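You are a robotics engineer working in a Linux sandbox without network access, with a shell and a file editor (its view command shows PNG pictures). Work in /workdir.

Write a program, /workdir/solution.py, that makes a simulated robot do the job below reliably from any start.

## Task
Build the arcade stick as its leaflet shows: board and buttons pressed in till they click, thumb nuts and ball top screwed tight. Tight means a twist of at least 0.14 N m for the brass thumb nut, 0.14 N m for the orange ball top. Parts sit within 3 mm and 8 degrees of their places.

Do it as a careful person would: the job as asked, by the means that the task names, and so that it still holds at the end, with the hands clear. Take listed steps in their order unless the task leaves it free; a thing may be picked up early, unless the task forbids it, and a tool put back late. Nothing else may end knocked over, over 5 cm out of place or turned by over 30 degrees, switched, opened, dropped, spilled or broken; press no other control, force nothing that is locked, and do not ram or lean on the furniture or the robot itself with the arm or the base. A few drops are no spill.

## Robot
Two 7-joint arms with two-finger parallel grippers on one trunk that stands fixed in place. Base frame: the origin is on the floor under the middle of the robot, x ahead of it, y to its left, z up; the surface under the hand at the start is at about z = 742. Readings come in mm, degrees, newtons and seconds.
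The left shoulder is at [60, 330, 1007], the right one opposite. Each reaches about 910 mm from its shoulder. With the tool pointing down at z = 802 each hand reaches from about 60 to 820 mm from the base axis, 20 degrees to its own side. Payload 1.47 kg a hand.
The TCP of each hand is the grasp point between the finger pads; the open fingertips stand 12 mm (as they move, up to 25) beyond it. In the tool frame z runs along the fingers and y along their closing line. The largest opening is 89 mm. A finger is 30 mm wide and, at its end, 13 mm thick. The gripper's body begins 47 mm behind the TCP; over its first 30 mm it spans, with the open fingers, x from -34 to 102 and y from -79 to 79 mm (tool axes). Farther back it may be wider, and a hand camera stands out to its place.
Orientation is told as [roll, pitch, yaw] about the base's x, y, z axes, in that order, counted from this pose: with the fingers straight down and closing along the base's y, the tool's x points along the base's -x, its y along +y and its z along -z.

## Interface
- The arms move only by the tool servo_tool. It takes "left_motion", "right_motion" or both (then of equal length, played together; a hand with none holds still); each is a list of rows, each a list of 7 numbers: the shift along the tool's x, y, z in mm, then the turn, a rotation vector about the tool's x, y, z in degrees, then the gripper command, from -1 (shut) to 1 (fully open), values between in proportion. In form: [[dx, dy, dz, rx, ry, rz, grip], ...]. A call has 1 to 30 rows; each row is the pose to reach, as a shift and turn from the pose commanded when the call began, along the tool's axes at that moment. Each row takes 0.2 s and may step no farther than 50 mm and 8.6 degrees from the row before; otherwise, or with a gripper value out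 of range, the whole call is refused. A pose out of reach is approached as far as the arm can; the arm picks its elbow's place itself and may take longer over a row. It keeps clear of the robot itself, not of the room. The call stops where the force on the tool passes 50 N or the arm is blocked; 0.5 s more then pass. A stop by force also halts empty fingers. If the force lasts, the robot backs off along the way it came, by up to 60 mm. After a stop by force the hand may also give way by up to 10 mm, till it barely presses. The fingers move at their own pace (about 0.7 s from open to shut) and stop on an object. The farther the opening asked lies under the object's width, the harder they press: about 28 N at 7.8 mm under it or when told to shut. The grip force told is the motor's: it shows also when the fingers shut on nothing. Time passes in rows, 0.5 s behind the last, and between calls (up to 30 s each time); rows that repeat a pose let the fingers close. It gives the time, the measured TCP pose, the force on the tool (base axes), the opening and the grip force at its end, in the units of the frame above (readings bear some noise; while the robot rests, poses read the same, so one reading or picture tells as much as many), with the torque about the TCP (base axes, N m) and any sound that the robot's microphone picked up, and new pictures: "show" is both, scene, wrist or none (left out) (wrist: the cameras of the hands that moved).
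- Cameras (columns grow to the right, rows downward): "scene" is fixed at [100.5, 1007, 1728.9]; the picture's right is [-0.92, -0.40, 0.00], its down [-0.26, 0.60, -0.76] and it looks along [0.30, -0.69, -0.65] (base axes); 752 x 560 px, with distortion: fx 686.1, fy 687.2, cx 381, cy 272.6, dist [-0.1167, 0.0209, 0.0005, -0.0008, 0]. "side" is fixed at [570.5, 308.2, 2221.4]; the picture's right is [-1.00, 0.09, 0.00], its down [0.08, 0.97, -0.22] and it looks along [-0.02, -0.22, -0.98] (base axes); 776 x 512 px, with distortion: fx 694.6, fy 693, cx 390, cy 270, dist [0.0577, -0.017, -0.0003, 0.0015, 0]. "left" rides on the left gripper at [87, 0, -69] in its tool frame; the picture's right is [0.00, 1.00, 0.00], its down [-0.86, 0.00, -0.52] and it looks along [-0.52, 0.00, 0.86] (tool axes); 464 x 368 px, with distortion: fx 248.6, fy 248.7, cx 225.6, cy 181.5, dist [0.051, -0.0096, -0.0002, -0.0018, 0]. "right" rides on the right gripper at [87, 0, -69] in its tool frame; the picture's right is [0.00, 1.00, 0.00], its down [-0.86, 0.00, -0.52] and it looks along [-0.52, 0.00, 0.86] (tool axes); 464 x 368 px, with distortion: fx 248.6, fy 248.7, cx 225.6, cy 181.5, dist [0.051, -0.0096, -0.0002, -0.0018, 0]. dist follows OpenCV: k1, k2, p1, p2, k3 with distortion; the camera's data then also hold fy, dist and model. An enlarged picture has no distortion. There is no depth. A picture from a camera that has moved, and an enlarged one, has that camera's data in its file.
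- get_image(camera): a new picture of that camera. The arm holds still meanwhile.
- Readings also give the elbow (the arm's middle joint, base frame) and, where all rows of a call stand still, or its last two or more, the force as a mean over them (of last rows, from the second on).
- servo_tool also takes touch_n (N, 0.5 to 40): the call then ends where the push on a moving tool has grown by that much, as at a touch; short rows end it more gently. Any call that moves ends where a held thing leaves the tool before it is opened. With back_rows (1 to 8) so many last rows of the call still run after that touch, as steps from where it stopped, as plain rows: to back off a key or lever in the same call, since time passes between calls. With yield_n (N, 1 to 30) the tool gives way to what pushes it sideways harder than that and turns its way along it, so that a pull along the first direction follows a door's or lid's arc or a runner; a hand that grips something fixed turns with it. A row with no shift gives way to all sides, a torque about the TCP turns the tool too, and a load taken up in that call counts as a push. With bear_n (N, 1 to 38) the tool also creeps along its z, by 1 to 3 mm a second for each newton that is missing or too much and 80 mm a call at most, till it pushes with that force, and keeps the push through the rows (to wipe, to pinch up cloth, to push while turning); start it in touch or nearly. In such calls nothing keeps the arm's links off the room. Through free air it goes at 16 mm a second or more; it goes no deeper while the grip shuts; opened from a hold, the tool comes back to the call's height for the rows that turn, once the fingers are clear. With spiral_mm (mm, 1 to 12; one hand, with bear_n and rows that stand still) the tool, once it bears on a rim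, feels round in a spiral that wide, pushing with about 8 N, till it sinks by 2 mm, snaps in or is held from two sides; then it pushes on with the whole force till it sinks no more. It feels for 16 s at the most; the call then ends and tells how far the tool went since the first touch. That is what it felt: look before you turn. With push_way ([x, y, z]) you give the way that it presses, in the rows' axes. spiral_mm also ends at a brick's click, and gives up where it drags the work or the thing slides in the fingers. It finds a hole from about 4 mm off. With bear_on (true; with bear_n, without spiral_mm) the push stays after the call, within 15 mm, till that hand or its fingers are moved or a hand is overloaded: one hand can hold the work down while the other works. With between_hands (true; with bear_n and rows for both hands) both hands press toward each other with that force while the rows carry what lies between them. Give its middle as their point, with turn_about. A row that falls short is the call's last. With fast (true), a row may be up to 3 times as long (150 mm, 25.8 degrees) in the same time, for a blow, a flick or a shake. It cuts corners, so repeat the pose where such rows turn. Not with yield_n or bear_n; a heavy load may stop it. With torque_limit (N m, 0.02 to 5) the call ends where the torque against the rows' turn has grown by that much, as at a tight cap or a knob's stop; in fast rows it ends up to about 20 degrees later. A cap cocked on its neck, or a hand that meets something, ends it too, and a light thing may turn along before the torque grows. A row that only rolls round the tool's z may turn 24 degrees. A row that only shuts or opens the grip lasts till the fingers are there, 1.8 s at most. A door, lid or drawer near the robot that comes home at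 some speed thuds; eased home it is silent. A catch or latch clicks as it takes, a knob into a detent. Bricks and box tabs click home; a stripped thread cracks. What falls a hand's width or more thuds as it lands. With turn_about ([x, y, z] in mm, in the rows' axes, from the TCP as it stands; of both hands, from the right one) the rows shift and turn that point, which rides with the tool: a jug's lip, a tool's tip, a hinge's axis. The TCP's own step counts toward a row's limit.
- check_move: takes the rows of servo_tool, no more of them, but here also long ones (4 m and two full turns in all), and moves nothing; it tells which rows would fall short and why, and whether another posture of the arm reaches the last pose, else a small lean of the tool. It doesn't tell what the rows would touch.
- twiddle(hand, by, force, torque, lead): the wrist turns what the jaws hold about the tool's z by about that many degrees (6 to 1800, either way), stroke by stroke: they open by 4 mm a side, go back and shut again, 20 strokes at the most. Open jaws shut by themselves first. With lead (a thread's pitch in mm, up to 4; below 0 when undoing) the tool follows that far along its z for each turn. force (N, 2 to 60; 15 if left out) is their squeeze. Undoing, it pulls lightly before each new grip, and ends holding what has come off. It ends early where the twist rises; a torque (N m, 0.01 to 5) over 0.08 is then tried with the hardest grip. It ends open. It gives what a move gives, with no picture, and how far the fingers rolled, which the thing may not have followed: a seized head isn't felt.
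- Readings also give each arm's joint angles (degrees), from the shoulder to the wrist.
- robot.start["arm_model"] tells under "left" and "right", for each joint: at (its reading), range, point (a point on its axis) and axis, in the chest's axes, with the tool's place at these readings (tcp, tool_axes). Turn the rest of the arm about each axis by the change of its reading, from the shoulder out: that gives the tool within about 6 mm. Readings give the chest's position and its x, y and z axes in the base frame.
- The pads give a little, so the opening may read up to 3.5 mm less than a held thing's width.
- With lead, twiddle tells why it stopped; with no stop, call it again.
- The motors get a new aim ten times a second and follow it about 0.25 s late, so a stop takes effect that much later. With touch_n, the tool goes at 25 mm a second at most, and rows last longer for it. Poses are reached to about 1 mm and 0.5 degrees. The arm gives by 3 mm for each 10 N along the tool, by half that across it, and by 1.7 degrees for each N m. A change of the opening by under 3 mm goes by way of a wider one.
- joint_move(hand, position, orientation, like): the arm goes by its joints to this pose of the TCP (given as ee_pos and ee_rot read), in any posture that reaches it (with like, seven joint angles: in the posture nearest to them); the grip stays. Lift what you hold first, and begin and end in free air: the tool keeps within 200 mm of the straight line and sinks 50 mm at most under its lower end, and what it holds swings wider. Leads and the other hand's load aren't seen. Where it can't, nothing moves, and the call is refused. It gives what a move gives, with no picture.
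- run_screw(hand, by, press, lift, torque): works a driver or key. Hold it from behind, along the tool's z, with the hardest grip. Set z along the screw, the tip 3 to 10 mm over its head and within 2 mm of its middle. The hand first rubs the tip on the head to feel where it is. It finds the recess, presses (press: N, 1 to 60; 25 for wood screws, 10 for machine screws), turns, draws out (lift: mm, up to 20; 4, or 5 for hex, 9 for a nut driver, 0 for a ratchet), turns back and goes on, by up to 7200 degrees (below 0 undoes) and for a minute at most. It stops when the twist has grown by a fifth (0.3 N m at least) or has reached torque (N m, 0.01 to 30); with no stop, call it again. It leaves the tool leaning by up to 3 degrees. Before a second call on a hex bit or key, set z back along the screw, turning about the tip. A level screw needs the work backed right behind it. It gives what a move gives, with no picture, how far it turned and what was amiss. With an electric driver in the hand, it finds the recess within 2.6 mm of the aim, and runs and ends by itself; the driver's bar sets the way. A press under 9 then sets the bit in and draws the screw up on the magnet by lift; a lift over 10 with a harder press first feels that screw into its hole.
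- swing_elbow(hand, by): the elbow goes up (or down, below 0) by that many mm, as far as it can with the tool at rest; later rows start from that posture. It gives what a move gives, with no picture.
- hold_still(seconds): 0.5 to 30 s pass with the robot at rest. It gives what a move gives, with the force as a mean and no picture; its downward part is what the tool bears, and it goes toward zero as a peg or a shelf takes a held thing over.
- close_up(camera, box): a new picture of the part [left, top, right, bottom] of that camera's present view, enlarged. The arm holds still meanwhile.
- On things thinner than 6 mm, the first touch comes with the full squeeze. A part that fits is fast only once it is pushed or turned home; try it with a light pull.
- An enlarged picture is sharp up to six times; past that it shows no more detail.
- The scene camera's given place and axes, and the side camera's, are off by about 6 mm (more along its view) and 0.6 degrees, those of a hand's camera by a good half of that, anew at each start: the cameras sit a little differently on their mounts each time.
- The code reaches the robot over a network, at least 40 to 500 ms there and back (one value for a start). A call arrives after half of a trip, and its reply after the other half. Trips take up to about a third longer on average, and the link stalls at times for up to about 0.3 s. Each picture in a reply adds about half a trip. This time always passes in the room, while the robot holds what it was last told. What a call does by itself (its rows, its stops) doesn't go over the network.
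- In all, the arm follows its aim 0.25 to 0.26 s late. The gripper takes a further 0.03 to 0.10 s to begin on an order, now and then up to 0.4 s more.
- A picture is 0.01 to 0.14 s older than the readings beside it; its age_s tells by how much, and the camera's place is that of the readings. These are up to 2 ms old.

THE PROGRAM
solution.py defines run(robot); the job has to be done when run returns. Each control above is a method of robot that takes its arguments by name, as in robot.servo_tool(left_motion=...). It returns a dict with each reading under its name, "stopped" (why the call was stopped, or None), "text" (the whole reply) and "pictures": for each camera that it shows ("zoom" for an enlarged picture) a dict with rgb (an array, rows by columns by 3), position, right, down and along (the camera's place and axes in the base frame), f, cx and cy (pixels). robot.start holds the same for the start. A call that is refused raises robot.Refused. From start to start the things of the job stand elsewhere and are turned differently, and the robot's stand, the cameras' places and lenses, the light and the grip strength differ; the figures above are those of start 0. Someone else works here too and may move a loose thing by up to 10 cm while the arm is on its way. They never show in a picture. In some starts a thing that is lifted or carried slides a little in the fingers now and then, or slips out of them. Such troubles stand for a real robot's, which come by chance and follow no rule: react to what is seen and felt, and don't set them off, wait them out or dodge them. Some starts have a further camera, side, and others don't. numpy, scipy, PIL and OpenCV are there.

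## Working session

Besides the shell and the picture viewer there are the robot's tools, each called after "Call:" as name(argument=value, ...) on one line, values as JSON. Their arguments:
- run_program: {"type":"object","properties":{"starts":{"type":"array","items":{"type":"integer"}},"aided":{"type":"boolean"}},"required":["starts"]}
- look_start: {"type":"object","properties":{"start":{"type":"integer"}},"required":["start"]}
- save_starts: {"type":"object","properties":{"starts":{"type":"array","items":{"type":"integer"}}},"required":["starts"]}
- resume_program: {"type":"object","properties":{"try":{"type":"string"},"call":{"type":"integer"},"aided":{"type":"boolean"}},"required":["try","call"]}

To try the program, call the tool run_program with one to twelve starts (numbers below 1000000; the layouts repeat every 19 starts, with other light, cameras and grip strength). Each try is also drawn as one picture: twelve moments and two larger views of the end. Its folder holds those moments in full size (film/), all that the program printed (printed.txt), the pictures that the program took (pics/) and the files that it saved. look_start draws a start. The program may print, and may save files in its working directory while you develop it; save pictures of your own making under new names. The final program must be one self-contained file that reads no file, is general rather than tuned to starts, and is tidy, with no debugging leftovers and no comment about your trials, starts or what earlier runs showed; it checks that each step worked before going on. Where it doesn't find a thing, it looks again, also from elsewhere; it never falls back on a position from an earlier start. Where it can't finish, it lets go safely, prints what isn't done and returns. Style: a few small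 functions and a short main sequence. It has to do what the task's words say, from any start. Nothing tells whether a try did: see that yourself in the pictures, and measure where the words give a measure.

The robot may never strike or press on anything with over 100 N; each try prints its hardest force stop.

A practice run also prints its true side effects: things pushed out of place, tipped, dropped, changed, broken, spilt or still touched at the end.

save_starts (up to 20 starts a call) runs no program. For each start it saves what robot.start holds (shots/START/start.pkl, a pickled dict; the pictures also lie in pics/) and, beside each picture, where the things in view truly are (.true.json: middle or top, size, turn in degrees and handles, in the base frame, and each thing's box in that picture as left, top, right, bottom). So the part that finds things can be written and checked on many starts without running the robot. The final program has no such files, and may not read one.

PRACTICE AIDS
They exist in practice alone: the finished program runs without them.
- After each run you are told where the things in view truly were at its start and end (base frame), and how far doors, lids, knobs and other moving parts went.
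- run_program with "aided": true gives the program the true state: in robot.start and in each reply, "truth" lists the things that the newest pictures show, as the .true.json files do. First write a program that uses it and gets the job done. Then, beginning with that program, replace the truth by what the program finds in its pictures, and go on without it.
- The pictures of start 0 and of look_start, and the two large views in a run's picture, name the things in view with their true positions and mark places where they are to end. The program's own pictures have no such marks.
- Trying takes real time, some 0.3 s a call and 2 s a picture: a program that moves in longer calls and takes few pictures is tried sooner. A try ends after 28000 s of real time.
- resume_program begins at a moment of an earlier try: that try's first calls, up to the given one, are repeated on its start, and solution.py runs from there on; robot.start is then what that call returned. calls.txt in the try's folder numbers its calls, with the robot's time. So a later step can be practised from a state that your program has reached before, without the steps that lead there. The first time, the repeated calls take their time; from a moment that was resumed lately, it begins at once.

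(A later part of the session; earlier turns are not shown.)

Call:
run_program(starts=[0,1,2,4,5,9,10,11,12,13,15,17])

```text
start 0: the program ran to its end; ended at 1819 s after 673 calls; force stops 0; side effects: none; picture: runs/017_start0/film.png
truly, at the start (base frame, mm): arcade stick case middle [375.0, -163.0, 775.0], turned -90.0 degrees; lever unit middle [523.0, -57.0, 783.0], turned -90.0 degrees; top panel middle [380.0, 115.0, 763.0], turned -90.0 degrees; orange shaft sleeve middle [458.0, 290.0, 757.0], turned 15.0 degrees; black dust washer middle [575.0, 148.0, 763.0], turned 90.0 degrees; green encoder board middle [567.0, 62.0, 766.0], turned -90.0 degrees; brass thumb nut middle [665.0, 253.0, 748.0], turned 161.0 degrees; brass thumb nut middle [531.0, 306.0, 750.0], turned 68.0 degrees; brass thumb nut middle [400.0, 278.0, 748.0], turned -171.0 degrees; brass thumb nut middle [671.0, 324.0, 748.0], turned -62.0 degrees; red arcade button middle [718.0, -419.0, 759.0], turned 163.0 degrees; red arcade button middle [583.0, -352.0, 759.0], turned -109.0 degrees; yellow arcade button middle [598.0, -104.0, 759.0], turned 165.0 degrees; yellow arcade button middle [517.0, -363.0, 759.0], turned 47.0 degrees; green arcade button middle [555.0, -185.0, 759.0], turned 87.0 degrees; green arcade button middle [624.0, -281.0, 759.0], turned -156.0 degrees
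truly, at the end (base frame, mm): arcade stick case middle [374.0, -164.0, 775.0], turned -90.0 degrees; lever unit middle [370.0, -84.0, 790.0], turned -180.0 degrees; top panel middle [374.0, -163.0, 794.0], turned -90.0 degrees; orange shaft sleeve middle [458.0, 290.0, 757.0], turned 15.0 degrees; black dust washer middle [575.0, 148.0, 763.0], turned 90.0 degrees; green encoder board middle [382.0, -204.0, 760.0], turned -90.0 degrees; brass thumb nut middle [442.0, -45.0, 801.0], turned 95.0 degrees; brass thumb nut middle [306.0, -46.0, 806.0], turned 147.0 degrees; brass thumb nut middle [442.0, -281.0, 806.0], turned 139.0 degrees; brass thumb nut middle [671.0, 324.0, 748.0], turned -62.0 degrees; red arcade button middle [718.0, -419.0, 759.0], turned 163.0 degrees; red arcade button middle [583.0, -352.0, 759.0], turned -109.0 degrees; yellow arcade button middle [598.0, -104.0, 759.0], turned 165.0 degrees; yellow arcade button middle [517.0, -363.0, 759.0], turned 47.0 degrees; green arcade button middle [555.0, -185.0, 759.0], turned 87.0 degrees; green arcade button middle [624.0, -281.0, 759.0], turned -156.0 degrees
Looking again: the lever unit has moved.
Looking again: the thumb nut isn't where it was expected.
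Looking again: the thumb nut isn't where it was expected.
f.take(part, pose, self.case @ goal):
       ~~~~~~~~~^^^^^^^^^^^^^^^^^^^^^^^^^^^^^^
  File "solution.py", line 888, in take
    arm, grasp, direct = self.go_to_best(options)
                         ~~~~~~~~~~~~~~~^^^^^^^^^
  File "solution.py", line 1134, in best
    o=sorted(options,key=lambda o:o[0]); log('   options',sys._getframe(1).f_code.co_name,[(round(float(x[0])),x[1].name[0],round(heading_of(x[2][0])),round(180-tilt_of(x[2][0])),*[y for y in x[3:] if isinstance(y,bool)]) for x in o[:4]]); return best0(self,options)
                                                                                            ~~~~~^^^^^^^^^^^^^
OverflowError: cannot convert float infinity to integer

start 1: the simulator could not run this start; take another

start 2: the program ran to its end; ended at 3230 s after 1055 calls; force stops 0; side effects: none; picture: runs/017_start2/film.png
truly, at the start (base frame, mm): arcade stick case middle [384.0, -181.0, 775.0], turned -88.0 degrees; lever unit middle [539.0, -21.0, 783.0], turned -90.0 degrees; top panel middle [358.0, 116.0, 763.0], turned -99.0 degrees; orange shaft sleeve middle [635.0, -6.0, 757.0], turned 22.0 degrees; black dust washer middle [575.0, 148.0, 763.0], turned 90.0 degrees; green encoder board middle [567.0, 62.0, 766.0], turned -90.0 degrees; brass thumb nut middle [563.0, 409.0, 748.0], turned -149.0 degrees; brass thumb nut middle [639.0, 164.0, 748.0], turned 18.0 degrees; brass thumb nut middle [652.0, 311.0, 748.0], turned -88.0 degrees; brass thumb nut middle [581.0, -119.0, 748.0], turned 37.0 degrees; red arcade button middle [607.0, -185.0, 759.0], turned 79.0 degrees; red arcade button middle [694.0, -240.0, 759.0], turned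 152.0 degrees; yellow arcade button middle [517.0, -174.0, 759.0], turned 143.0 degrees; yellow arcade button middle [517.0, -336.0, 759.0], turned -93.0 degrees; green arcade button middle [418.0, -390.0, 759.0], turned 169.0 degrees; green arcade button middle [517.0, -98.0, 759.0], turned -160.0 degrees
truly, at the end (base frame, mm): arcade stick case middle [384.0, -182.0, 775.0], turned -88.0 degrees; lever unit middle [377.0, -102.0, 790.0], turned -88.0 degrees; top panel middle [384.0, -182.0, 793.0], turned -88.0 degrees; orange shaft sleeve middle [635.0, -6.0, 757.0], turned 22.0 degrees; black dust washer middle [575.0, 148.0, 763.0], turned 90.0 degrees; green encoder board middle [394.0, -221.0, 760.0], turned -88.0 degrees; brass thumb nut middle [457.0, -297.0, 806.0], turned 63.0 degrees; brass thumb nut middle [312.0, -66.0, 806.0], turned -175.0 degrees; brass thumb nut middle [448.0, -61.0, 801.0], turned 70.0 degrees; brass thumb nut middle [321.0, -302.0, 806.0], turned 10.0 degrees; red arcade button middle [389.0, -172.0, 788.0], turned 81.0 degrees; red arcade button middle [694.0, -240.0, 759.0], turned 152.0 degrees; yellow arcade button middle [517.0, -174.0, 759.0], turned 143.0 degrees; yellow arcade button middle [517.0, -336.0, 759.0], turned -93.0 degrees; green arcade button middle [418.0, -390.0, 759.0], turned 169.0 degrees; green arcade button middle [517.0, -98.0, 759.0], turned -160.0 degrees
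Looking again: the thumb nut doesn't come tight.
Looking again: the thumb nut doesn't come tight.
Looking again: the thumb nut isn't where it was expected.
Looking again: the red button has moved.
Traceback (most recent call last):
  File "solution.py", line 1141, in run
    try: _run(robot)
         ~~~~^^^^^^^
  File "solution.py", line 1064, in run
    job.attempt(job.mount, part, place)
    ~~~~~~~~~~~^^^^^^^^^^^^^^^^^^^^^^^^
  File "solution.py", line 1047, in attempt
    self.survey()
    ~~~~~~~~~~~^^
  File "solution.py", line 1155, in survey
    if n[0]>4: raise KeyError('enough')
               ^^^^^^^^^^^^^^^^^^^^^^^^
KeyError: 'enough'

start 4: the program ran to its end; ended at 899 s after 446 calls; force stops 0; side effects: none; picture: runs/017_start4/film.png
truly, at the start (base frame, mm): arcade stick case middle [465.0, -231.0, 775.0], turned -94.0 degrees; lever unit middle [635.0, -82.0, 783.0], turned -112.0 degrees; top panel middle [449.0, 94.0, 763.0], turned -90.0 degrees; orange shaft sleeve middle [518.0, 253.0, 757.0], turned 149.0 degrees; black dust washer middle [675.0, 98.0, 763.0], turned 90.0 degrees; green encoder board middle [667.0, 12.0, 766.0], turned -90.0 degrees; brass thumb nut middle [766.0, 226.0, 748.0], turned 154.0 degrees; brass thumb nut middle [744.0, 136.0, 748.0], turned -30.0 degrees; brass thumb nut middle [612.0, 294.0, 748.0], turned -157.0 degrees; brass thumb nut middle [622.0, 163.0, 756.0], turned -92.0 degrees; red arcade button middle [741.0, 31.0, 759.0], turned -81.0 degrees; red arcade button middle [826.0, -306.0, 759.0], turned 44.0 degrees; yellow arcade button middle [640.0, -267.0, 759.0], turned 49.0 degrees; yellow arcade button middle [517.0, -421.0, 759.0], turned -78.0 degrees; green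 arcade button middle [730.0, -401.0, 759.0], turned 11.0 degrees; green arcade button middle [656.0, -337.0, 759.0], turned 40.0 degrees
truly, at the end (base frame, mm): arcade stick case middle [465.0, -231.0, 775.0], turned -94.0 degrees; lever unit middle [466.0, -151.0, 790.0], turned -94.0 degrees; top panel middle [465.0, -231.0, 793.0], turned -94.0 degrees; orange shaft sleeve middle [518.0, 253.0, 757.0], turned 149.0 degrees; black dust washer middle [675.0, 98.0, 763.0], turned 90.0 degrees; green encoder board middle [470.0, -271.0, 760.0], turned -94.0 degrees; brass thumb nut middle [766.0, 226.0, 748.0], turned 154.0 degrees; brass thumb nut middle [744.0, 136.0, 748.0], turned -30.0 degrees; brass thumb nut middle [612.0, 294.0, 748.0], turned -157.0 degrees; brass thumb nut middle [622.0, 163.0, 756.0], turned -92.0 degrees; red arcade button middle [741.0, 31.0, 759.0], turned -81.0 degrees; red arcade button middle [826.0, -306.0, 759.0], turned 44.0 degrees; yellow arcade button middle [640.0, -267.0, 759.0], turned 49.0 degrees; yellow arcade button middle [517.0, -421.0, 759.0], turned -78.0 degrees; green arcade button middle [730.0, -401.0, 759.0], turned 11.0 degrees; green arcade button middle [656.0, -337.0, 759.0], turned 40.0 degrees
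Looking again: no hand can get there.
Looking again: no hand can get there.
Looking again: no hand can get there.
Looking again: no hand can get there.
Traceback (most recent call last):
  File "solution.py", line 1141, in run
    try: _run(robot)
         ~~~~^^^^^^^
  File "solution.py", line 1064, in run
    job.attempt(job.mount, part, place)
    ~~~~~~~~~~~^^^^^^^^^^^^^^^^^^^^^^^^
  File "solution.py", line 1047, in attempt
    self.survey()
    ~~~~~~~~~~~^^
  File "solution.py", line 1155, in survey
    if n[0]>4: raise KeyError('enough')
               ^^^^^^^^^^^^^^^^^^^^^^^^
KeyError: 'enough'

start 5: the program ran to its end; ended at 251 s after 123 calls; force stops 0; side effects: arc lever is still touched; picture: runs/017_start5/film.png
truly, at the start (base frame, mm): arcade stick case middle [363.0, -236.0, 775.0], turned 85.0 degrees; lever unit middle [518.0, -98.0, 783.0], turned -6.0 degrees; top panel middle [382.0, 64.0, 763.0], turned -90.0 degrees; orange shaft sleeve middle [522.0, 21.0, 765.0], turned 65.0 degrees; black dust washer middle [569.0, 111.0, 763.0], turned 91.0 degrees; green encoder board middle [562.0, 24.0, 766.0], turned -89.0 degrees; brass thumb nut middle [556.0, 199.0, 756.0], turned 33.0 degrees; brass thumb nut middle [626.0, 131.0, 748.0], turned -84.0 degrees; brass thumb nut middle [689.0, 220.0, 748.0], turned -116.0 degrees; brass thumb nut middle [509.0, 118.0, 756.0], turned 93.0 degrees; red arcade button middle [709.0, -367.0, 759.0], turned -57.0 degrees; red arcade button middle [633.0, -506.0, 759.0], turned 13.0 degrees; yellow arcade button middle [561.0, -179.0, 759.0], turned 85.0 degrees; yellow arcade button middle [606.0, -437.0, 759.0], turned -112.0 degrees; green arcade button middle [540.0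, -403.0, 759.0], turned 83.0 degrees; green arcade button middle [632.0, -170.0, 759.0], turned 98.0 degrees
truly, at the end (base frame, mm): arcade stick case middle [363.0, -236.0, 775.0], turned 85.0 degrees; lever unit middle [519.0, -98.0, 812.0], turned -6.0 degrees; top panel middle [382.0, 64.0, 763.0], turned -90.0 degrees; orange shaft sleeve middle [522.0, 21.0, 765.0], turned 65.0 degrees; black dust washer middle [569.0, 111.0, 763.0], turned 91.0 degrees; green encoder board middle [562.0, 24.0, 766.0], turned -89.0 degrees; brass thumb nut middle [556.0, 199.0, 756.0], turned 33.0 degrees; brass thumb nut middle [626.0, 131.0, 748.0], turned -84.0 degrees; brass thumb nut middle [689.0, 220.0, 748.0], turned -116.0 degrees; brass thumb nut middle [509.0, 118.0, 756.0], turned 93.0 degrees; red arcade button middle [709.0, -367.0, 759.0], turned -57.0 degrees; red arcade button middle [633.0, -506.0, 759.0], turned 13.0 degrees; yellow arcade button middle [561.0, -179.0, 759.0], turned 85.0 degrees; yellow arcade button middle [606.0, -437.0, 759.0], turned -112.0 degrees; green arcade button middle [540.0, -403.0, 759.0], turned 83.0 degrees; green arcade button middle [632.0, -170.0, 759.0], turned 98.0 degrees
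n.py", line 953, in insert
    self.go_to_best([(arm.strain(tool), arm, [raised(tool, entry + 15), tool]) for tool in tools])
    ~~~~~~~~~~~~~~~^^^^^^^^^^^^^^^^^^^^^^^^^^^^^^^^^^^^^^^^^^^^^^^^^^^^^^^^^^^^^^^^^^^^^^^^^^^^^^^
  File "solution.py", line 1134, in best
    o=sorted(options,key=lambda o:o[0]); log('   options',sys._getframe(1).f_code.co_name,[(round(float(x[0])),x[1].name[0],round(heading_of(x[2][0])),round(180-tilt_of(x[2][0])),*[y for y in x[3:] if isinstance(y,bool)]) for x in o[:4]]); return best0(self,options)
                                                                                            ~~~~~^^^^^^^^^^^^^
OverflowError: cannot convert float infinity to integer

start 9: the program ran to its end; ended at 534 s after 303 calls; force stops 0; side effects: none; picture: runs/017_start9/film.png
truly, at the start (base frame, mm): arcade stick case middle [422.0, -324.0, 775.0], turned -86.0 degrees; lever unit middle [697.0, -446.0, 783.0], turned -92.0 degrees; top panel middle [404.0, -36.0, 763.0], turned -86.0 degrees; orange shaft sleeve middle [736.0, 132.0, 757.0], turned 59.0 degrees; black dust washer middle [622.0, 51.0, 763.0], turned 91.0 degrees; green encoder board middle [615.0, -35.0, 766.0], turned -89.0 degrees; brass thumb nut middle [558.0, 143.0, 756.0], turned 46.0 degrees; brass thumb nut middle [796.0, 218.0, 748.0], turned -20.0 degrees; brass thumb nut middle [700.0, 12.0, 748.0], turned -30.0 degrees; brass thumb nut middle [729.0, 233.0, 748.0], turned -28.0 degrees; red arcade button middle [586.0, -267.0, 759.0], turned 5.0 degrees; red arcade button middle [640.0, -535.0, 759.0], turned 3.0 degrees; yellow arcade button middle [557.0, -201.0, 759.0], turned -84.0 degrees; yellow arcade button middle [617.0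, -417.0, 759.0], turned 18.0 degrees; green arcade button middle [589.0, -334.0, 759.0], turned 28.0 degrees; green arcade button middle [698.0, -299.0, 759.0], turned 164.0 degrees
truly, at the end (base frame, mm): arcade stick case middle [422.0, -324.0, 775.0], turned -86.0 degrees; lever unit middle [412.0, -244.0, 790.0], turned 3.0 degrees; top panel middle [422.0, -325.0, 793.0], turned -86.0 degrees; orange shaft sleeve middle [736.0, 132.0, 757.0], turned 59.0 degrees; black dust washer middle [622.0, 51.0, 763.0], turned 91.0 degrees; green encoder board middle [432.0, -364.0, 760.0], turned -86.0 degrees; brass thumb nut middle [558.0, 143.0, 756.0], turned 46.0 degrees; brass thumb nut middle [796.0, 218.0, 748.0], turned -20.0 degrees; brass thumb nut middle [700.0, 12.0, 748.0], turned -30.0 degrees; brass thumb nut middle [729.0, 233.0, 748.0], turned -28.0 degrees; red arcade button middle [586.0, -267.0, 759.0], turned 5.0 degrees; red arcade button middle [640.0, -535.0, 759.0], turned 3.0 degrees; yellow arcade button middle [557.0, -201.0, 759.0], turned -84.0 degrees; yellow arcade button middle [617.0, -417.0, 759.0], turned 18.0 degrees; green arcade button middle [589.0, -334.0, 759.0], turned 28.0 degrees; green arcade button middle [698.0, -299.0, 759.0], turned 164.0 degrees
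Looking again: the right camera doesn't see the panel where it was.
.py", line 1011, in mount
    arm, pose = self.inspect(part, guess)
                ~~~~~~~~~~~~^^^^^^^^^^^^^
  File "solution.py", line 863, in inspect
    arm, = self.go_to_best(options)
           ~~~~~~~~~~~~~~~^^^^^^^^^
  File "solution.py", line 1134, in best
    o=sorted(options,key=lambda o:o[0]); log('   options',sys._getframe(1).f_code.co_name,[(round(float(x[0])),x[1].name[0],round(heading_of(x[2][0])),round(180-tilt_of(x[2][0])),*[y for y in x[3:] if isinstance(y,bool)]) for x in o[:4]]); return best0(self,options)
                                                                                            ~~~~~^^^^^^^^^^^^^
OverflowError: cannot convert float infinity to integer

start 10: the program ran to its end; ended at 471 s after 272 calls; force stops 0; side effects: none; picture: runs/017_start10/film.png
truly, at the start (base frame, mm): arcade stick case middle [323.0, -187.0, 775.0], turned -92.0 degrees; lever unit middle [459.0, -81.0, 783.0], turned 177.0 degrees; top panel middle [309.0, 119.0, 763.0], turned -92.0 degrees; orange shaft sleeve middle [426.0, 57.0, 757.0], turned -7.0 degrees; black dust washer middle [552.0, 120.0, 763.0], turned 89.0 degrees; green encoder board middle [543.0, 35.0, 766.0], turned -91.0 degrees; brass thumb nut middle [523.0, 346.0, 748.0], turned 129.0 degrees; brass thumb nut middle [481.0, 275.0, 752.0], turned 147.0 degrees; brass thumb nut middle [546.0, 157.0, 756.0], turned 127.0 degrees; brass thumb nut middle [370.0, 340.0, 748.0], turned 156.0 degrees; red arcade button middle [511.0, -164.0, 759.0], turned -100.0 degrees; red arcade button middle [457.0, -175.0, 759.0], turned 176.0 degrees; yellow arcade button middle [280.0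, -373.0, 759.0], turned -137.0 degrees; yellow arcade button middle [358.0, -409.0, 759.0], turned 6.0 degrees; green arcade button middle [492.0, -259.0, 759.0], turned -57.0 degrees; green arcade button middle [544.0, -101.0, 759.0], turned 73.0 degrees
truly, at the end (base frame, mm): arcade stick case middle [323.0, -187.0, 775.0], turned -92.0 degrees; lever unit middle [459.0, -81.0, 783.0], turned 177.0 degrees; top panel middle [309.0, 119.0, 763.0], turned -92.0 degrees; orange shaft sleeve middle [426.0, 57.0, 757.0], turned -7.0 degrees; black dust washer middle [552.0, 120.0, 763.0], turned 89.0 degrees; green encoder board middle [543.0, 35.0, 766.0], turned -91.0 degrees; brass thumb nut middle [523.0, 346.0, 748.0], turned 129.0 degrees; brass thumb nut middle [481.0, 275.0, 752.0], turned 147.0 degrees; brass thumb nut middle [546.0, 157.0, 756.0], turned 127.0 degrees; brass thumb nut middle [370.0, 340.0, 748.0], turned 156.0 degrees; red arcade button middle [511.0, -164.0, 759.0], turned -100.0 degrees; red arcade button middle [457.0, -175.0, 759.0], turned 176.0 degrees; yellow arcade button middle [280.0, -373.0, 759.0], turned -137.0 degrees; yellow arcade button middle [358.0, -409.0, 759.0], turned 6.0 degrees; green arcade button middle [492.0, -259.0, 759.0], turned -57.0 degrees; green arcade button middle [544.0, -101.0, 759.0], turned 73.0 degrees
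Looking again: the right camera doesn't see the panel where it was.
Looking again: the right camera doesn't see the panel where it was.
Looking again: the right camera doesn't see the panel where it was.
Looking again: the right camera doesn't see the panel where it was.
Traceback (most recent call last):
  File "solution.py", line 1141, in run
    try: _run(robot)
         ~~~~^^^^^^^
  File "solution.py", line 1064, in run
    job.attempt(job.mount, part, place)
    ~~~~~~~~~~~^^^^^^^^^^^^^^^^^^^^^^^^
  File "solution.py", line 1047, in attempt
    self.survey()
    ~~~~~~~~~~~^^
  File "solution.py", line 1155, in survey
    if n[0]>4: raise KeyError('enough')
               ^^^^^^^^^^^^^^^^^^^^^^^^
KeyError: 'enough'

start 11: the program ran to its end; ended at 2287 s after 827 calls; force stops 0; side effects: none; picture: runs/017_start11/film.png
truly, at the start (base frame, mm): arcade stick case middle [320.0, -284.0, 775.0], turned -93.0 degrees; lever unit middle [467.0, -126.0, 783.0], turned -7.0 degrees; top panel middle [299.0, 7.0, 763.0], turned -95.0 degrees; orange shaft sleeve middle [564.0, -134.0, 757.0], turned 118.0 degrees; black dust washer middle [525.0, 48.0, 763.0], turned 90.0 degrees; green encoder board middle [517.0, -38.0, 766.0], turned -90.0 degrees; brass thumb nut middle [592.0, 202.0, 748.0], turned 7.0 degrees; brass thumb nut middle [452.0, 206.0, 753.0], turned -2.0 degrees; brass thumb nut middle [591.0, 274.0, 748.0], turned 175.0 degrees; brass thumb nut middle [520.0, 238.0, 748.0], turned -50.0 degrees; red arcade button middle [531.0, -252.0, 759.0], turned 78.0 degrees; red arcade button middle [474.0, -315.0, 759.0], turned -130.0 degrees; yellow arcade button middle [545.0, -188.0, 759.0], turned 21.0 degrees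; yellow arcade button middle [538.0, -511.0, 759.0], turned 85.0 degrees; green arcade button middle [374.0, -497.0, 759.0], turned -151.0 degrees; green arcade button middle [633.0, -448.0, 759.0], turned 111.0 degrees
truly, at the end (base frame, mm): arcade stick case middle [318.0, -283.0, 775.0], turned -92.0 degrees; lever unit middle [317.0, -203.0, 790.0], turned -2.0 degrees; top panel middle [319.0, -283.0, 793.0], turned -92.0 degrees; orange shaft sleeve middle [564.0, -134.0, 757.0], turned 118.0 degrees; black dust washer middle [525.0, 48.0, 763.0], turned 90.0 degrees; green encoder board middle [325.0, -323.0, 760.0], turned -91.0 degrees; brass thumb nut middle [383.0, -403.0, 806.0], turned -56.0 degrees; brass thumb nut middle [247.0, -399.0, 806.0], turned 178.0 degrees; brass thumb nut middle [390.0, -167.0, 801.0], turned 82.0 degrees; brass thumb nut middle [254.0, -163.0, 806.0], turned 159.0 degrees; red arcade button middle [330.0, -272.0, 820.0], turned 77.0 degrees; red arcade button middle [324.0, -273.0, 787.0], turned -118.0 degrees; yellow arcade button middle [545.0, -188.0, 759.0], turned 21.0 degrees; yellow arcade button middle [538.0, -511.0, 759.0], turned 85.0 degrees; green arcade button middle [374.0, -497.0, 759.0], turned -151.0 degrees; green arcade button middle [633.0, -448.0, 759.0], turned 111.0 degrees
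Looking again: the red button has moved.
Looking again: the red button isn't where it was expected.
Looking again: the red button isn't where it was expected.
Looking again: the red button has moved.
Traceback (most recent call last):
  File "solution.py", line 1141, in run
    try: _run(robot)
         ~~~~^^^^^^^
  File "solution.py", line 1064, in run
    job.attempt(job.mount, part, place)
    ~~~~~~~~~~~^^^^^^^^^^^^^^^^^^^^^^^^
  File "solution.py", line 1047, in attempt
    self.survey()
    ~~~~~~~~~~~^^
  File "solution.py", line 1155, in survey
    if n[0]>4: raise KeyError('enough')
               ^^^^^^^^^^^^^^^^^^^^^^^^
KeyError: 'enough'

start 12: the simulator could not run this start; take another

start 13: the program ran to its end; ended at 1067 s after 427 calls; force stops 0; side effects: none; picture: runs/017_start13/film.png
truly, at the start (base frame, mm): arcade stick case middle [332.0, -62.0, 775.0], turned 90.0 degrees; lever unit middle [477.0, 50.0, 783.0], turned -85.0 degrees; top panel middle [309.0, 225.0, 763.0], turned -97.0 degrees; orange shaft sleeve middle [573.0, 279.0, 757.0], turned -60.0 degrees; black dust washer middle [525.0, 248.0, 763.0], turned 90.0 degrees; green encoder board middle [517.0, 162.0, 766.0], turned -90.0 degrees; brass thumb nut middle [613.0, 318.0, 748.0], turned 54.0 degrees; brass thumb nut middle [447.0, 188.0, 756.0], turned -97.0 degrees; brass thumb nut middle [461.0, 446.0, 748.0], turned -72.0 degrees; brass thumb nut middle [562.0, 324.0, 753.0], turned -88.0 degrees; red arcade button middle [459.0, -271.0, 759.0], turned 94.0 degrees; red arcade button middle [651.0, -225.0, 759.0], turned 136.0 degrees; yellow arcade button middle [552.0, 83.0, 759.0], turned -136.0 degrees; yellow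 arcade button middle [522.0, -140.0, 759.0], turned -131.0 degrees; green arcade button middle [466.0, -44.0, 759.0], turned 153.0 degrees; green arcade button middle [455.0, -195.0, 759.0], turned -86.0 degrees
truly, at the end (base frame, mm): arcade stick case middle [332.0, -62.0, 775.0], turned 90.0 degrees; lever unit middle [335.0, -142.0, 790.0], turned -90.0 degrees; top panel middle [336.0, -51.0, 793.0], turned -168.0 degrees; orange shaft sleeve middle [573.0, 279.0, 757.0], turned -60.0 degrees; black dust washer middle [525.0, 248.0, 763.0], turned 90.0 degrees; green encoder board middle [324.0, -22.0, 760.0], turned 90.0 degrees; brass thumb nut middle [613.0, 318.0, 748.0], turned 54.0 degrees; brass thumb nut middle [447.0, 188.0, 756.0], turned -97.0 degrees; brass thumb nut middle [461.0, 446.0, 748.0], turned -72.0 degrees; brass thumb nut middle [562.0, 324.0, 753.0], turned -88.0 degrees; red arcade button middle [459.0, -271.0, 759.0], turned 94.0 degrees; red arcade button middle [651.0, -225.0, 759.0], turned 136.0 degrees; yellow arcade button middle [552.0, 83.0, 759.0], turned -136.0 degrees; yellow arcade button middle [522.0, -140.0, 759.0], turned -131.0 degrees; green arcade button middle [474.0, -39.0, 759.0], turned 132.0 degrees; green arcade button middle [455.0, -195.0, 759.0], turned -86.0 degrees
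Looking again: the right hand didn't get there: out of reach.
Looking again: no hand can get there.
Looking again: the right hand didn't get there: stopped in row 2 (right hand): the held thing left the tool; the commanded pose is now the measured one.
Looking again: the case isn't where it was expected.
Traceback (most recent call last):
  File "solution.py", line 1141, in run
    try: _run(robot)
         ~~~~^^^^^^^
  File "solution.py", line 1064, in run
    job.attempt(job.mount, part, place)
    ~~~~~~~~~~~^^^^^^^^^^^^^^^^^^^^^^^^
  File "solution.py", line 1047, in attempt
    self.survey()
    ~~~~~~~~~~~^^
  File "solution.py", line 1155, in survey
    if n[0]>4: raise KeyError('enough')
               ^^^^^^^^^^^^^^^^^^^^^^^^
KeyError: 'enough'

start 15: the program ran to its end; ended at 3211 s after 898 calls; force stops 0; side effects: none; picture: runs/017_start15/film.png
truly, at the start (base frame, mm): arcade stick case middle [310.0, -205.0, 775.0], turned -92.0 degrees; lever unit middle [651.0, 286.0, 783.0], turned -175.0 degrees; top panel middle [312.0, 145.0, 763.0], turned -98.0 degrees; orange shaft sleeve middle [578.0, 265.0, 757.0], turned 24.0 degrees; black dust washer middle [525.0, 148.0, 763.0], turned 90.0 degrees; green encoder board middle [517.0, 62.0, 766.0], turned -90.0 degrees; brass thumb nut middle [462.0, 155.0, 756.0], turned -118.0 degrees; brass thumb nut middle [447.0, -67.0, 748.0], turned 169.0 degrees; brass thumb nut middle [465.0, 38.0, 756.0], turned 36.0 degrees; brass thumb nut middle [543.0, -37.0, 748.0], turned -37.0 degrees; red arcade button middle [515.0, -359.0, 759.0], turned -178.0 degrees; red arcade button middle [533.0, -103.0, 759.0], turned -91.0 degrees; yellow arcade button middle [546.0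, -168.0, 759.0], turned 168.0 degrees; yellow arcade button middle [607.0, -391.0, 759.0], turned 59.0 degrees; green arcade button middle [423.0, -375.0, 759.0], turned -64.0 degrees; green arcade button middle [446.0, -225.0, 759.0], turned -31.0 degrees
truly, at the end (base frame, mm): arcade stick case middle [313.0, -203.0, 775.0], turned -92.0 degrees; lever unit middle [311.0, -124.0, 790.0], turned 88.0 degrees; top panel middle [312.0, -203.0, 793.0], turned -92.0 degrees; orange shaft sleeve middle [578.0, 265.0, 757.0], turned 24.0 degrees; black dust washer middle [525.0, 148.0, 763.0], turned 90.0 degrees; green encoder board middle [319.0, -244.0, 760.0], turned -92.0 degrees; brass thumb nut middle [504.0, 107.0, 756.0], turned -109.0 degrees; brass thumb nut middle [385.0, -88.0, 801.0], turned 59.0 degrees; brass thumb nut middle [465.0, 38.0, 756.0], turned 36.0 degrees; brass thumb nut middle [543.0, -37.0, 748.0], turned -37.0 degrees; red arcade button middle [515.0, -359.0, 759.0], turned -178.0 degrees; red arcade button middle [533.0, -103.0, 759.0], turned -91.0 degrees; yellow arcade button middle [546.0, -168.0, 759.0], turned 168.0 degrees; yellow arcade button middle [607.0, -391.0, 759.0], turned 59.0 degrees; green arcade button middle [423.0, -375.0, 759.0], turned -64.0 degrees; green arcade button middle [446.0, -225.0, 759.0], turned -31.0 degrees
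Looking again: the thumb nut has moved.
Looking again: the thumb nut doesn't come tight.
Looking again: the thumb nut doesn't come tight.
Looking again: the thumb nut doesn't come tight.
Traceback (most recent call last):
  File "solution.py", line 1141, in run
    try: _run(robot)
         ~~~~^^^^^^^
  File "solution.py", line 1064, in run
    job.attempt(job.mount, part, place)
    ~~~~~~~~~~~^^^^^^^^^^^^^^^^^^^^^^^^
  File "solution.py", line 1047, in attempt
    self.survey()
    ~~~~~~~~~~~^^
  File "solution.py", line 1155, in survey
    if n[0]>4: raise KeyError('enough')
               ^^^^^^^^^^^^^^^^^^^^^^^^
KeyError: 'enough'

start 17: the simulator could not run this start; take another
```

```bash
cd /workdir; ls -d runs/017*; for s in 1 12 17; do ls runs/017_start$s 2>/dev/null | wc -l; tail -3 runs/017_start$s/log.txt | cut -c1-250; done; for s in 0 2 4 5 9 10 11 13 15; do echo == $s; tail -40 runs/017_start$s/log.txt | grep "^    t" | tail -1 | cut -c1-30; grep -E "^(calibrat|SETBACK)" runs/017_start$s/log.txt | cut -c1-150| head -12; done
```

```text
runs/017_start0
runs/017_start1
runs/017_start10
runs/017_start11
runs/017_start12
runs/017_start13
runs/017_start15
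runs/017_start17
runs/017_start2
runs/017_start4
runs/017_start5
runs/017_start9
54
    t555 [1296] r scan<scan<survey [390.0, -48.8, 985.5] [-0.1, 0.1, -159.5] F[-1.6, -0.1, 0.0] o0.1 j[84, -10, -41, 122, -7, 66, 26] 
    t558 [1301] r scan<scan<survey [390.7, -252.0, 986.3] [-0.1, 0.0, 173.5] F[0.0, -1.1, 0.3] o0.1 j[64, -37, -42, 138, -24, 73, 42] 
    t561 [1305] r scan<scan<survey [389.4, -449.9, 990.3] [0.4, 0.1, 139.9] F[-0.1, 0.5, -0.2] o0.1 j[44, -42, -50, 134, -32, 78, 50] 
41
    t516 [1332] r scan<scan<survey [389.7, -49.9, 987.8] [-0.1, -0.1, -159.4] F[0.3, 0.0, 0.0] o0.0 j[51, -8, -10, 122, -1, 66, 21] 
    t519 [1337] r scan<scan<survey [389.5, -249.9, 985.9] [0.0, 0.0, 173.4] F[0.5, 0.3, 0.0] o0.0 j[37, -28, -20, 139, -10, 68, 29] 
    t522 [1343] r scan<scan<survey [389.0, -451.3, 988.7] [0.0, -0.1, 140.0] F[0.3, -0.2, 0.5] o0.0 j[20, -30, -34, 136, -17, 70, 35] 
61
    t556 [1393] l twiddle<<genexpr><screw<screw<fast [429.6, -101.0, 826.9] [0.1, 0.1, -60.0] F[0.0, 0.1, -0.4] o34.2 j[173, -70, -96, 98, -71, 82, -152] fingers rolled: 1080.0 | strokes: 7
    t557 [1397] l work_fingers<let_go<screw<screw [429.6, -101.0, 826.9] [0.1, 0.1, -60.0] F[-0.1, 0.4, -0.4] o44.0 j[173, -70, -96, 98, -71, 82, -152] 
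    t561 [1423] l let_go<screw<screw [428.9, -101.3, 851.6] [0.1, 0.1, -60.0] F[0.2, 1.2, 0.3] o44.0 j[172, -69, -94, 97, -69, 84, -152] 
== 0
    try: _run(robot)
calibrate right [380.0, 114.0, 762.0] yaw -89.3 tilt 0.0
calibrated [379.97, 114.96, 762.0] yaw -90.0 tilt 0.0 mount [-1.2  0.9 -6.4] [-0.3 -0.1  0.3]
calibrate left [379.97, 114.96, 762.0] yaw -90.0 tilt 0.0
calibrated [379.99, 115.03, 762.0] yaw -90.0 tilt 0.0 mount [-1.2 -0.9  0. ] [ 0.2  0.2 -0.1]
SETBACK the lever unit has moved
SETBACK the thumb nut isn't where it was expected
SETBACK the thumb nut isn't where it was expected
== 2
    try: _run(robot)
calibrate right [358.0, 114.0, 762.0] yaw -98.7 tilt 0.0
calibrated [357.64, 115.83, 762.0] yaw -98.3 tilt 0.0 mount [-0.2 -1.7 -5.7] [ 0.1  0.2 -0.6]
calibrate left [357.64, 115.83, 762.0] yaw -98.3 tilt 0.0
calibrated [357.62, 115.85, 762.0] yaw -98.6 tilt 0.0 mount [  0.1  -3.2 -12.1] [0.  0.  0.1]
SETBACK the thumb nut doesn't come tight
SETBACK the thumb nut doesn't come tight
SETBACK the thumb nut isn't where it was expected
SETBACK the red button has moved
== 4
    try: _run(robot)
calibrate right [448.0, 96.0, 762.0] yaw -89.3 tilt 0.0
calibrated [448.46, 93.77, 762.0] yaw -89.6 tilt 0.0 mount [-5.5  0.3  3.7] [ 0.3  0.3 -0.2]
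calibrate left [448.46, 93.77, 762.0] yaw -89.6 tilt 0.0
calibrated [448.45, 93.72, 762.0] yaw -89.7 tilt 0.0 mount [ 1.6 -2.6  2.1] [ 0.1  0.3 -0. ]
SETBACK no hand can get there
SETBACK no hand can get there
SETBACK no hand can get there
SETBACK no hand can get there
== 5
    try: _run(robot)
calibrate right [382.0, 60.0, 762.0] yaw -89.3 tilt 0.0
calibrated [381.62, 63.84, 762.0] yaw -90.3 tilt 0.0 mount [ 0. -2. -5.] [ 0.1 -0.2  0.1]
calibrate left [381.62, 63.84, 762.0] yaw -90.3 tilt 0.0
calibrated [381.77, 63.75, 762.0] yaw -90.2 tilt 0.0 mount [-0.2 -1.1 -0. ] [-0.1 -0.4 -0.2]
== 9
    try: _run(robot)
calibrate right [408.0, -42.0, 762.0] yaw -87.0 tilt 0.0
SETBACK the right camera doesn't see the panel where it was
calibrate right [408.0, -38.0, 762.0] yaw -87.0 tilt 0.0
calibrated [403.84, -35.73, 762.0] yaw -86.1 tilt 0.0 mount [-3.9  4.6 -0.3] [ 0.  -0.1 -0. ]
calibrate left [403.84, -35.73, 762.0] yaw -86.1 tilt 0.0
calibrated [403.69, -35.76, 762.0] yaw -86.4 tilt 0.0 mount [0.1 3.6 4.9] [-0.1  0.1  0.1]
== 10
    try: _run(robot)
calibrate right [312.0, 108.0, 762.0] yaw -94.0 tilt 0.0
SETBACK the right camera doesn't see the panel where it was
calibrate right [312.0, 108.0, 762.0] yaw -94.0 tilt 0.0
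SETBACK the right camera doesn't see the panel where it was
calibrate right [312.0, 108.0, 762.0] yaw -94.0 tilt 0.0
SETBACK the right camera doesn't see the panel where it was
calibrate right [312.0, 108.0, 762.0] yaw -94.0 tilt 0.0
SETBACK the right camera doesn't see the panel where it was
== 11
    try: _run(robot)
calibrate right [300.0, 6.0, 762.0] yaw -94.0 tilt 0.0
calibrated [298.5, 6.73, 762.0] yaw -94.7 tilt 0.0 mount [2.6 1.9 2.1] [ 0.2 -0.4 -0. ]
calibrate left [298.5, 6.73, 762.0] yaw -94.7 tilt 0.0
calibrated [298.48, 6.94, 762.0] yaw -94.7 tilt 0.0 mount [-3.3  1.5  1.2] [ 0.1 -0.4 -0. ]
SETBACK the red button has moved
SETBACK the red button isn't where it was expected
SETBACK the red button isn't where it was expected
SETBACK the red button has moved
== 13
    try: _run(robot)
calibrate right [312.0, 226.0, 762.0] yaw -94.0 tilt 0.0
calibrated [308.94, 224.61, 762.0] yaw -97.2 tilt 0.0 mount [-2.3  4.4  2.9] [-0.1 -0.3 -0.3]
calibrate left [308.94, 224.61, 762.0] yaw -97.2 tilt 0.0
calibrated [308.83, 224.83, 762.0] yaw -97.1 tilt 0.0 mount [-2.3 -0.3  5.1] [ 0.3  0.1 -0.1]
SETBACK the right hand didn't get there: out of reach
SETBACK no hand can get there
SETBACK the right hand didn't get there: stopped in row 2 (right hand): the held thing left the tool; the commanded pose is now the measured one
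SETBACK the case isn't where it was expected
== 15
    try: _run(robot)
calibrate right [312.0, 148.0, 762.0] yaw -98.7 tilt 0.0
calibrated [311.51, 145.31, 762.0] yaw -98.4 tilt 0.0 mount [ 3.   0.8 -6. ] [0.3 0.5 0.3]
calibrate left [311.51, 145.31, 762.0] yaw -98.4 tilt 0.0
calibrated [311.42, 145.5, 762.0] yaw -98.4 tilt 0.0 mount [-0.6 -0.2 -2.5] [-0.3 -0.  -0. ]
SETBACK the thumb nut has moved
SETBACK the thumb nut doesn't come tight
SETBACK the thumb nut doesn't come tight
SETBACK the thumb nut doesn't come tight
```

```bash
cd /workdir && dmesg 2>/dev/null | grep -i -E "oom|killed" | tail -5; free -m; for s in 0 2 11; do echo == $s; grep -E "^(STEP|SETBACK|calibrate )" runs/017_start$s/log.txt | cut -c1-150; done; grep -n -B3 -A3 "calibrate right" runs/017_start0/log.txt | cut -c1-150
```

```text
               total        used        free      shared  buff/cache   available
Mem:            3987         378        3555          13         302        3609
Swap:              0           0           0
== 0
calibrate right [380.0, 114.0, 762.0] yaw -89.3 tilt 0.0
calibrate left [379.97, 114.96, 762.0] yaw -90.0 tilt 0.0
STEP 0 lever unit (-80, -4, 7) t209 [752]
SETBACK the lever unit has moved
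STEP 0 lever unit (-80, -4, 7) t379 [1157]
STEP 1 board (40, 8, 13.5) t483 [1332]
STEP 2 top panel (0, 0, 50.0) t569 [2173]
STEP 3 thumb nut (-118, 68, 53.0) t669 [2326]
SETBACK the thumb nut isn't where it was expected
STEP 3 thumb nut (-118, 68, 53.0) t873 [2710]
STEP 4 thumb nut (-118, -68, 53.0) t1287 [3557]
STEP 5 thumb nut (118, 68, 53.0) t1469 [3855]
STEP 6 thumb nut (118, -68, 53.0) t1581 [4023]
SETBACK the thumb nut isn't where it was expected
STEP 6 thumb nut (118, -68, 53.0) t1798 [4355]
== 2
calibrate right [358.0, 114.0, 762.0] yaw -98.7 tilt 0.0
calibrate left [357.64, 115.83, 762.0] yaw -98.3 tilt 0.0
STEP 0 lever unit (-80, -4, 7) t200 [726]
STEP 1 board (40, 8, 13.5) t279 [930]
STEP 2 top panel (0, 0, 50.0) t343 [1039]
STEP 3 thumb nut (-118, 68, 53.0) t403 [1136]
SETBACK the thumb nut doesn't come tight
STEP 3 thumb nut (-118, 68, 53.0) t1247 [3478]
SETBACK the thumb nut doesn't come tight
STEP 3 thumb nut (-118, 68, 53.0) t2103 [4922]
STEP 4 thumb nut (-118, -68, 53.0) t2513 [5673]
STEP 5 thumb nut (118, 68, 53.0) t2690 [6021]
SETBACK the thumb nut isn't where it was expected
STEP 5 thumb nut (118, 68, 53.0) t2875 [6411]
STEP 6 thumb nut (118, -68, 53.0) t3027 [6657]
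STEP 7 red button (-10, 5, 28.5) t3110 [6799]
SETBACK the red button has moved
== 11
calibrate right [300.0, 6.0, 762.0] yaw -94.0 tilt 0.0
calibrate left [298.5, 6.73, 762.0] yaw -94.7 tilt 0.0
STEP 0 lever unit (-80, -4, 7) t213 [789]
STEP 1 board (40, 8, 13.5) t347 [1045]
STEP 2 top panel (0, 0, 50.0) t420 [1149]
STEP 3 thumb nut (-118, 68, 53.0) t492 [1251]
STEP 4 thumb nut (-118, -68, 53.0) t1017 [2878]
STEP 5 thumb nut (118, 68, 53.0) t1128 [3068]
STEP 6 thumb nut (118, -68, 53.0) t1289 [3306]
STEP 7 red button (-10, 5, 28.5) t1469 [3601]
SETBACK the red button has moved
STEP 7 red button (-10, 5, 28.5) t1750 [4050]
SETBACK the red button isn't where it was expected
STEP 7 red button (-10, 5, 28.5) t2043 [4526]
SETBACK the red button isn't where it was expected
STEP 7 red button (-10, 5, 28.5) t2240 [4839]
SETBACK the red button has moved
27-    t88 [147] r scan<scan<survey [390.7, -49.9, 988.5] [-0.1, 0.4, -159.8] F[-0.1, -0.4, 0.1] o0.0 j[104, -16, -58, 122, -15, 67, 32] 
28-    t91 [153] r scan<scan<survey [388.3, -249.8, 988.2] [0.1, -0.1, 173.9] F[0.1, -0.1, -0.3] o0.0 j[74, -43, -48, 137, -31, 77, 49] 
29-    t94 [158] r scan<scan<survey [393.5, -449.4, 987.1] [-0.1, -0.1, 139.5] F[0.1, 0.2, -0.3] o0.0 j[53, -49, -55, 133, -39, 82, 56] 
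30:calibrate right [380.0, 114.0, 762.0] yaw -89.3 tilt 0.0
31-    t110 [186] r calibrate<calibrate<survey [278.8, -16.9, 973.7] [0.0, -0.2, -69.0] F[-0.2, -0.3, -0.5] o0.0 j[127, -39, -59, 131, -34, 74, -27] 
32-    t113 [191] r calibrate<calibrate<survey [237.4, 172.0, 969.8] [0.1, 0.0, -6.0] F[-0.7, 0.6, 0.3] o0.0 j[109, 16, -43, 102, 11, 67, -112] 
33-    t116 [197] r calibrate<calibrate<survey [366.8, 74.0, 968.2] [0.1, 0.2, -5.9] F[0.5, 0.5, 0.7] o0.0 j[99, 11, -50, 108, 9, 65, -128] 
```

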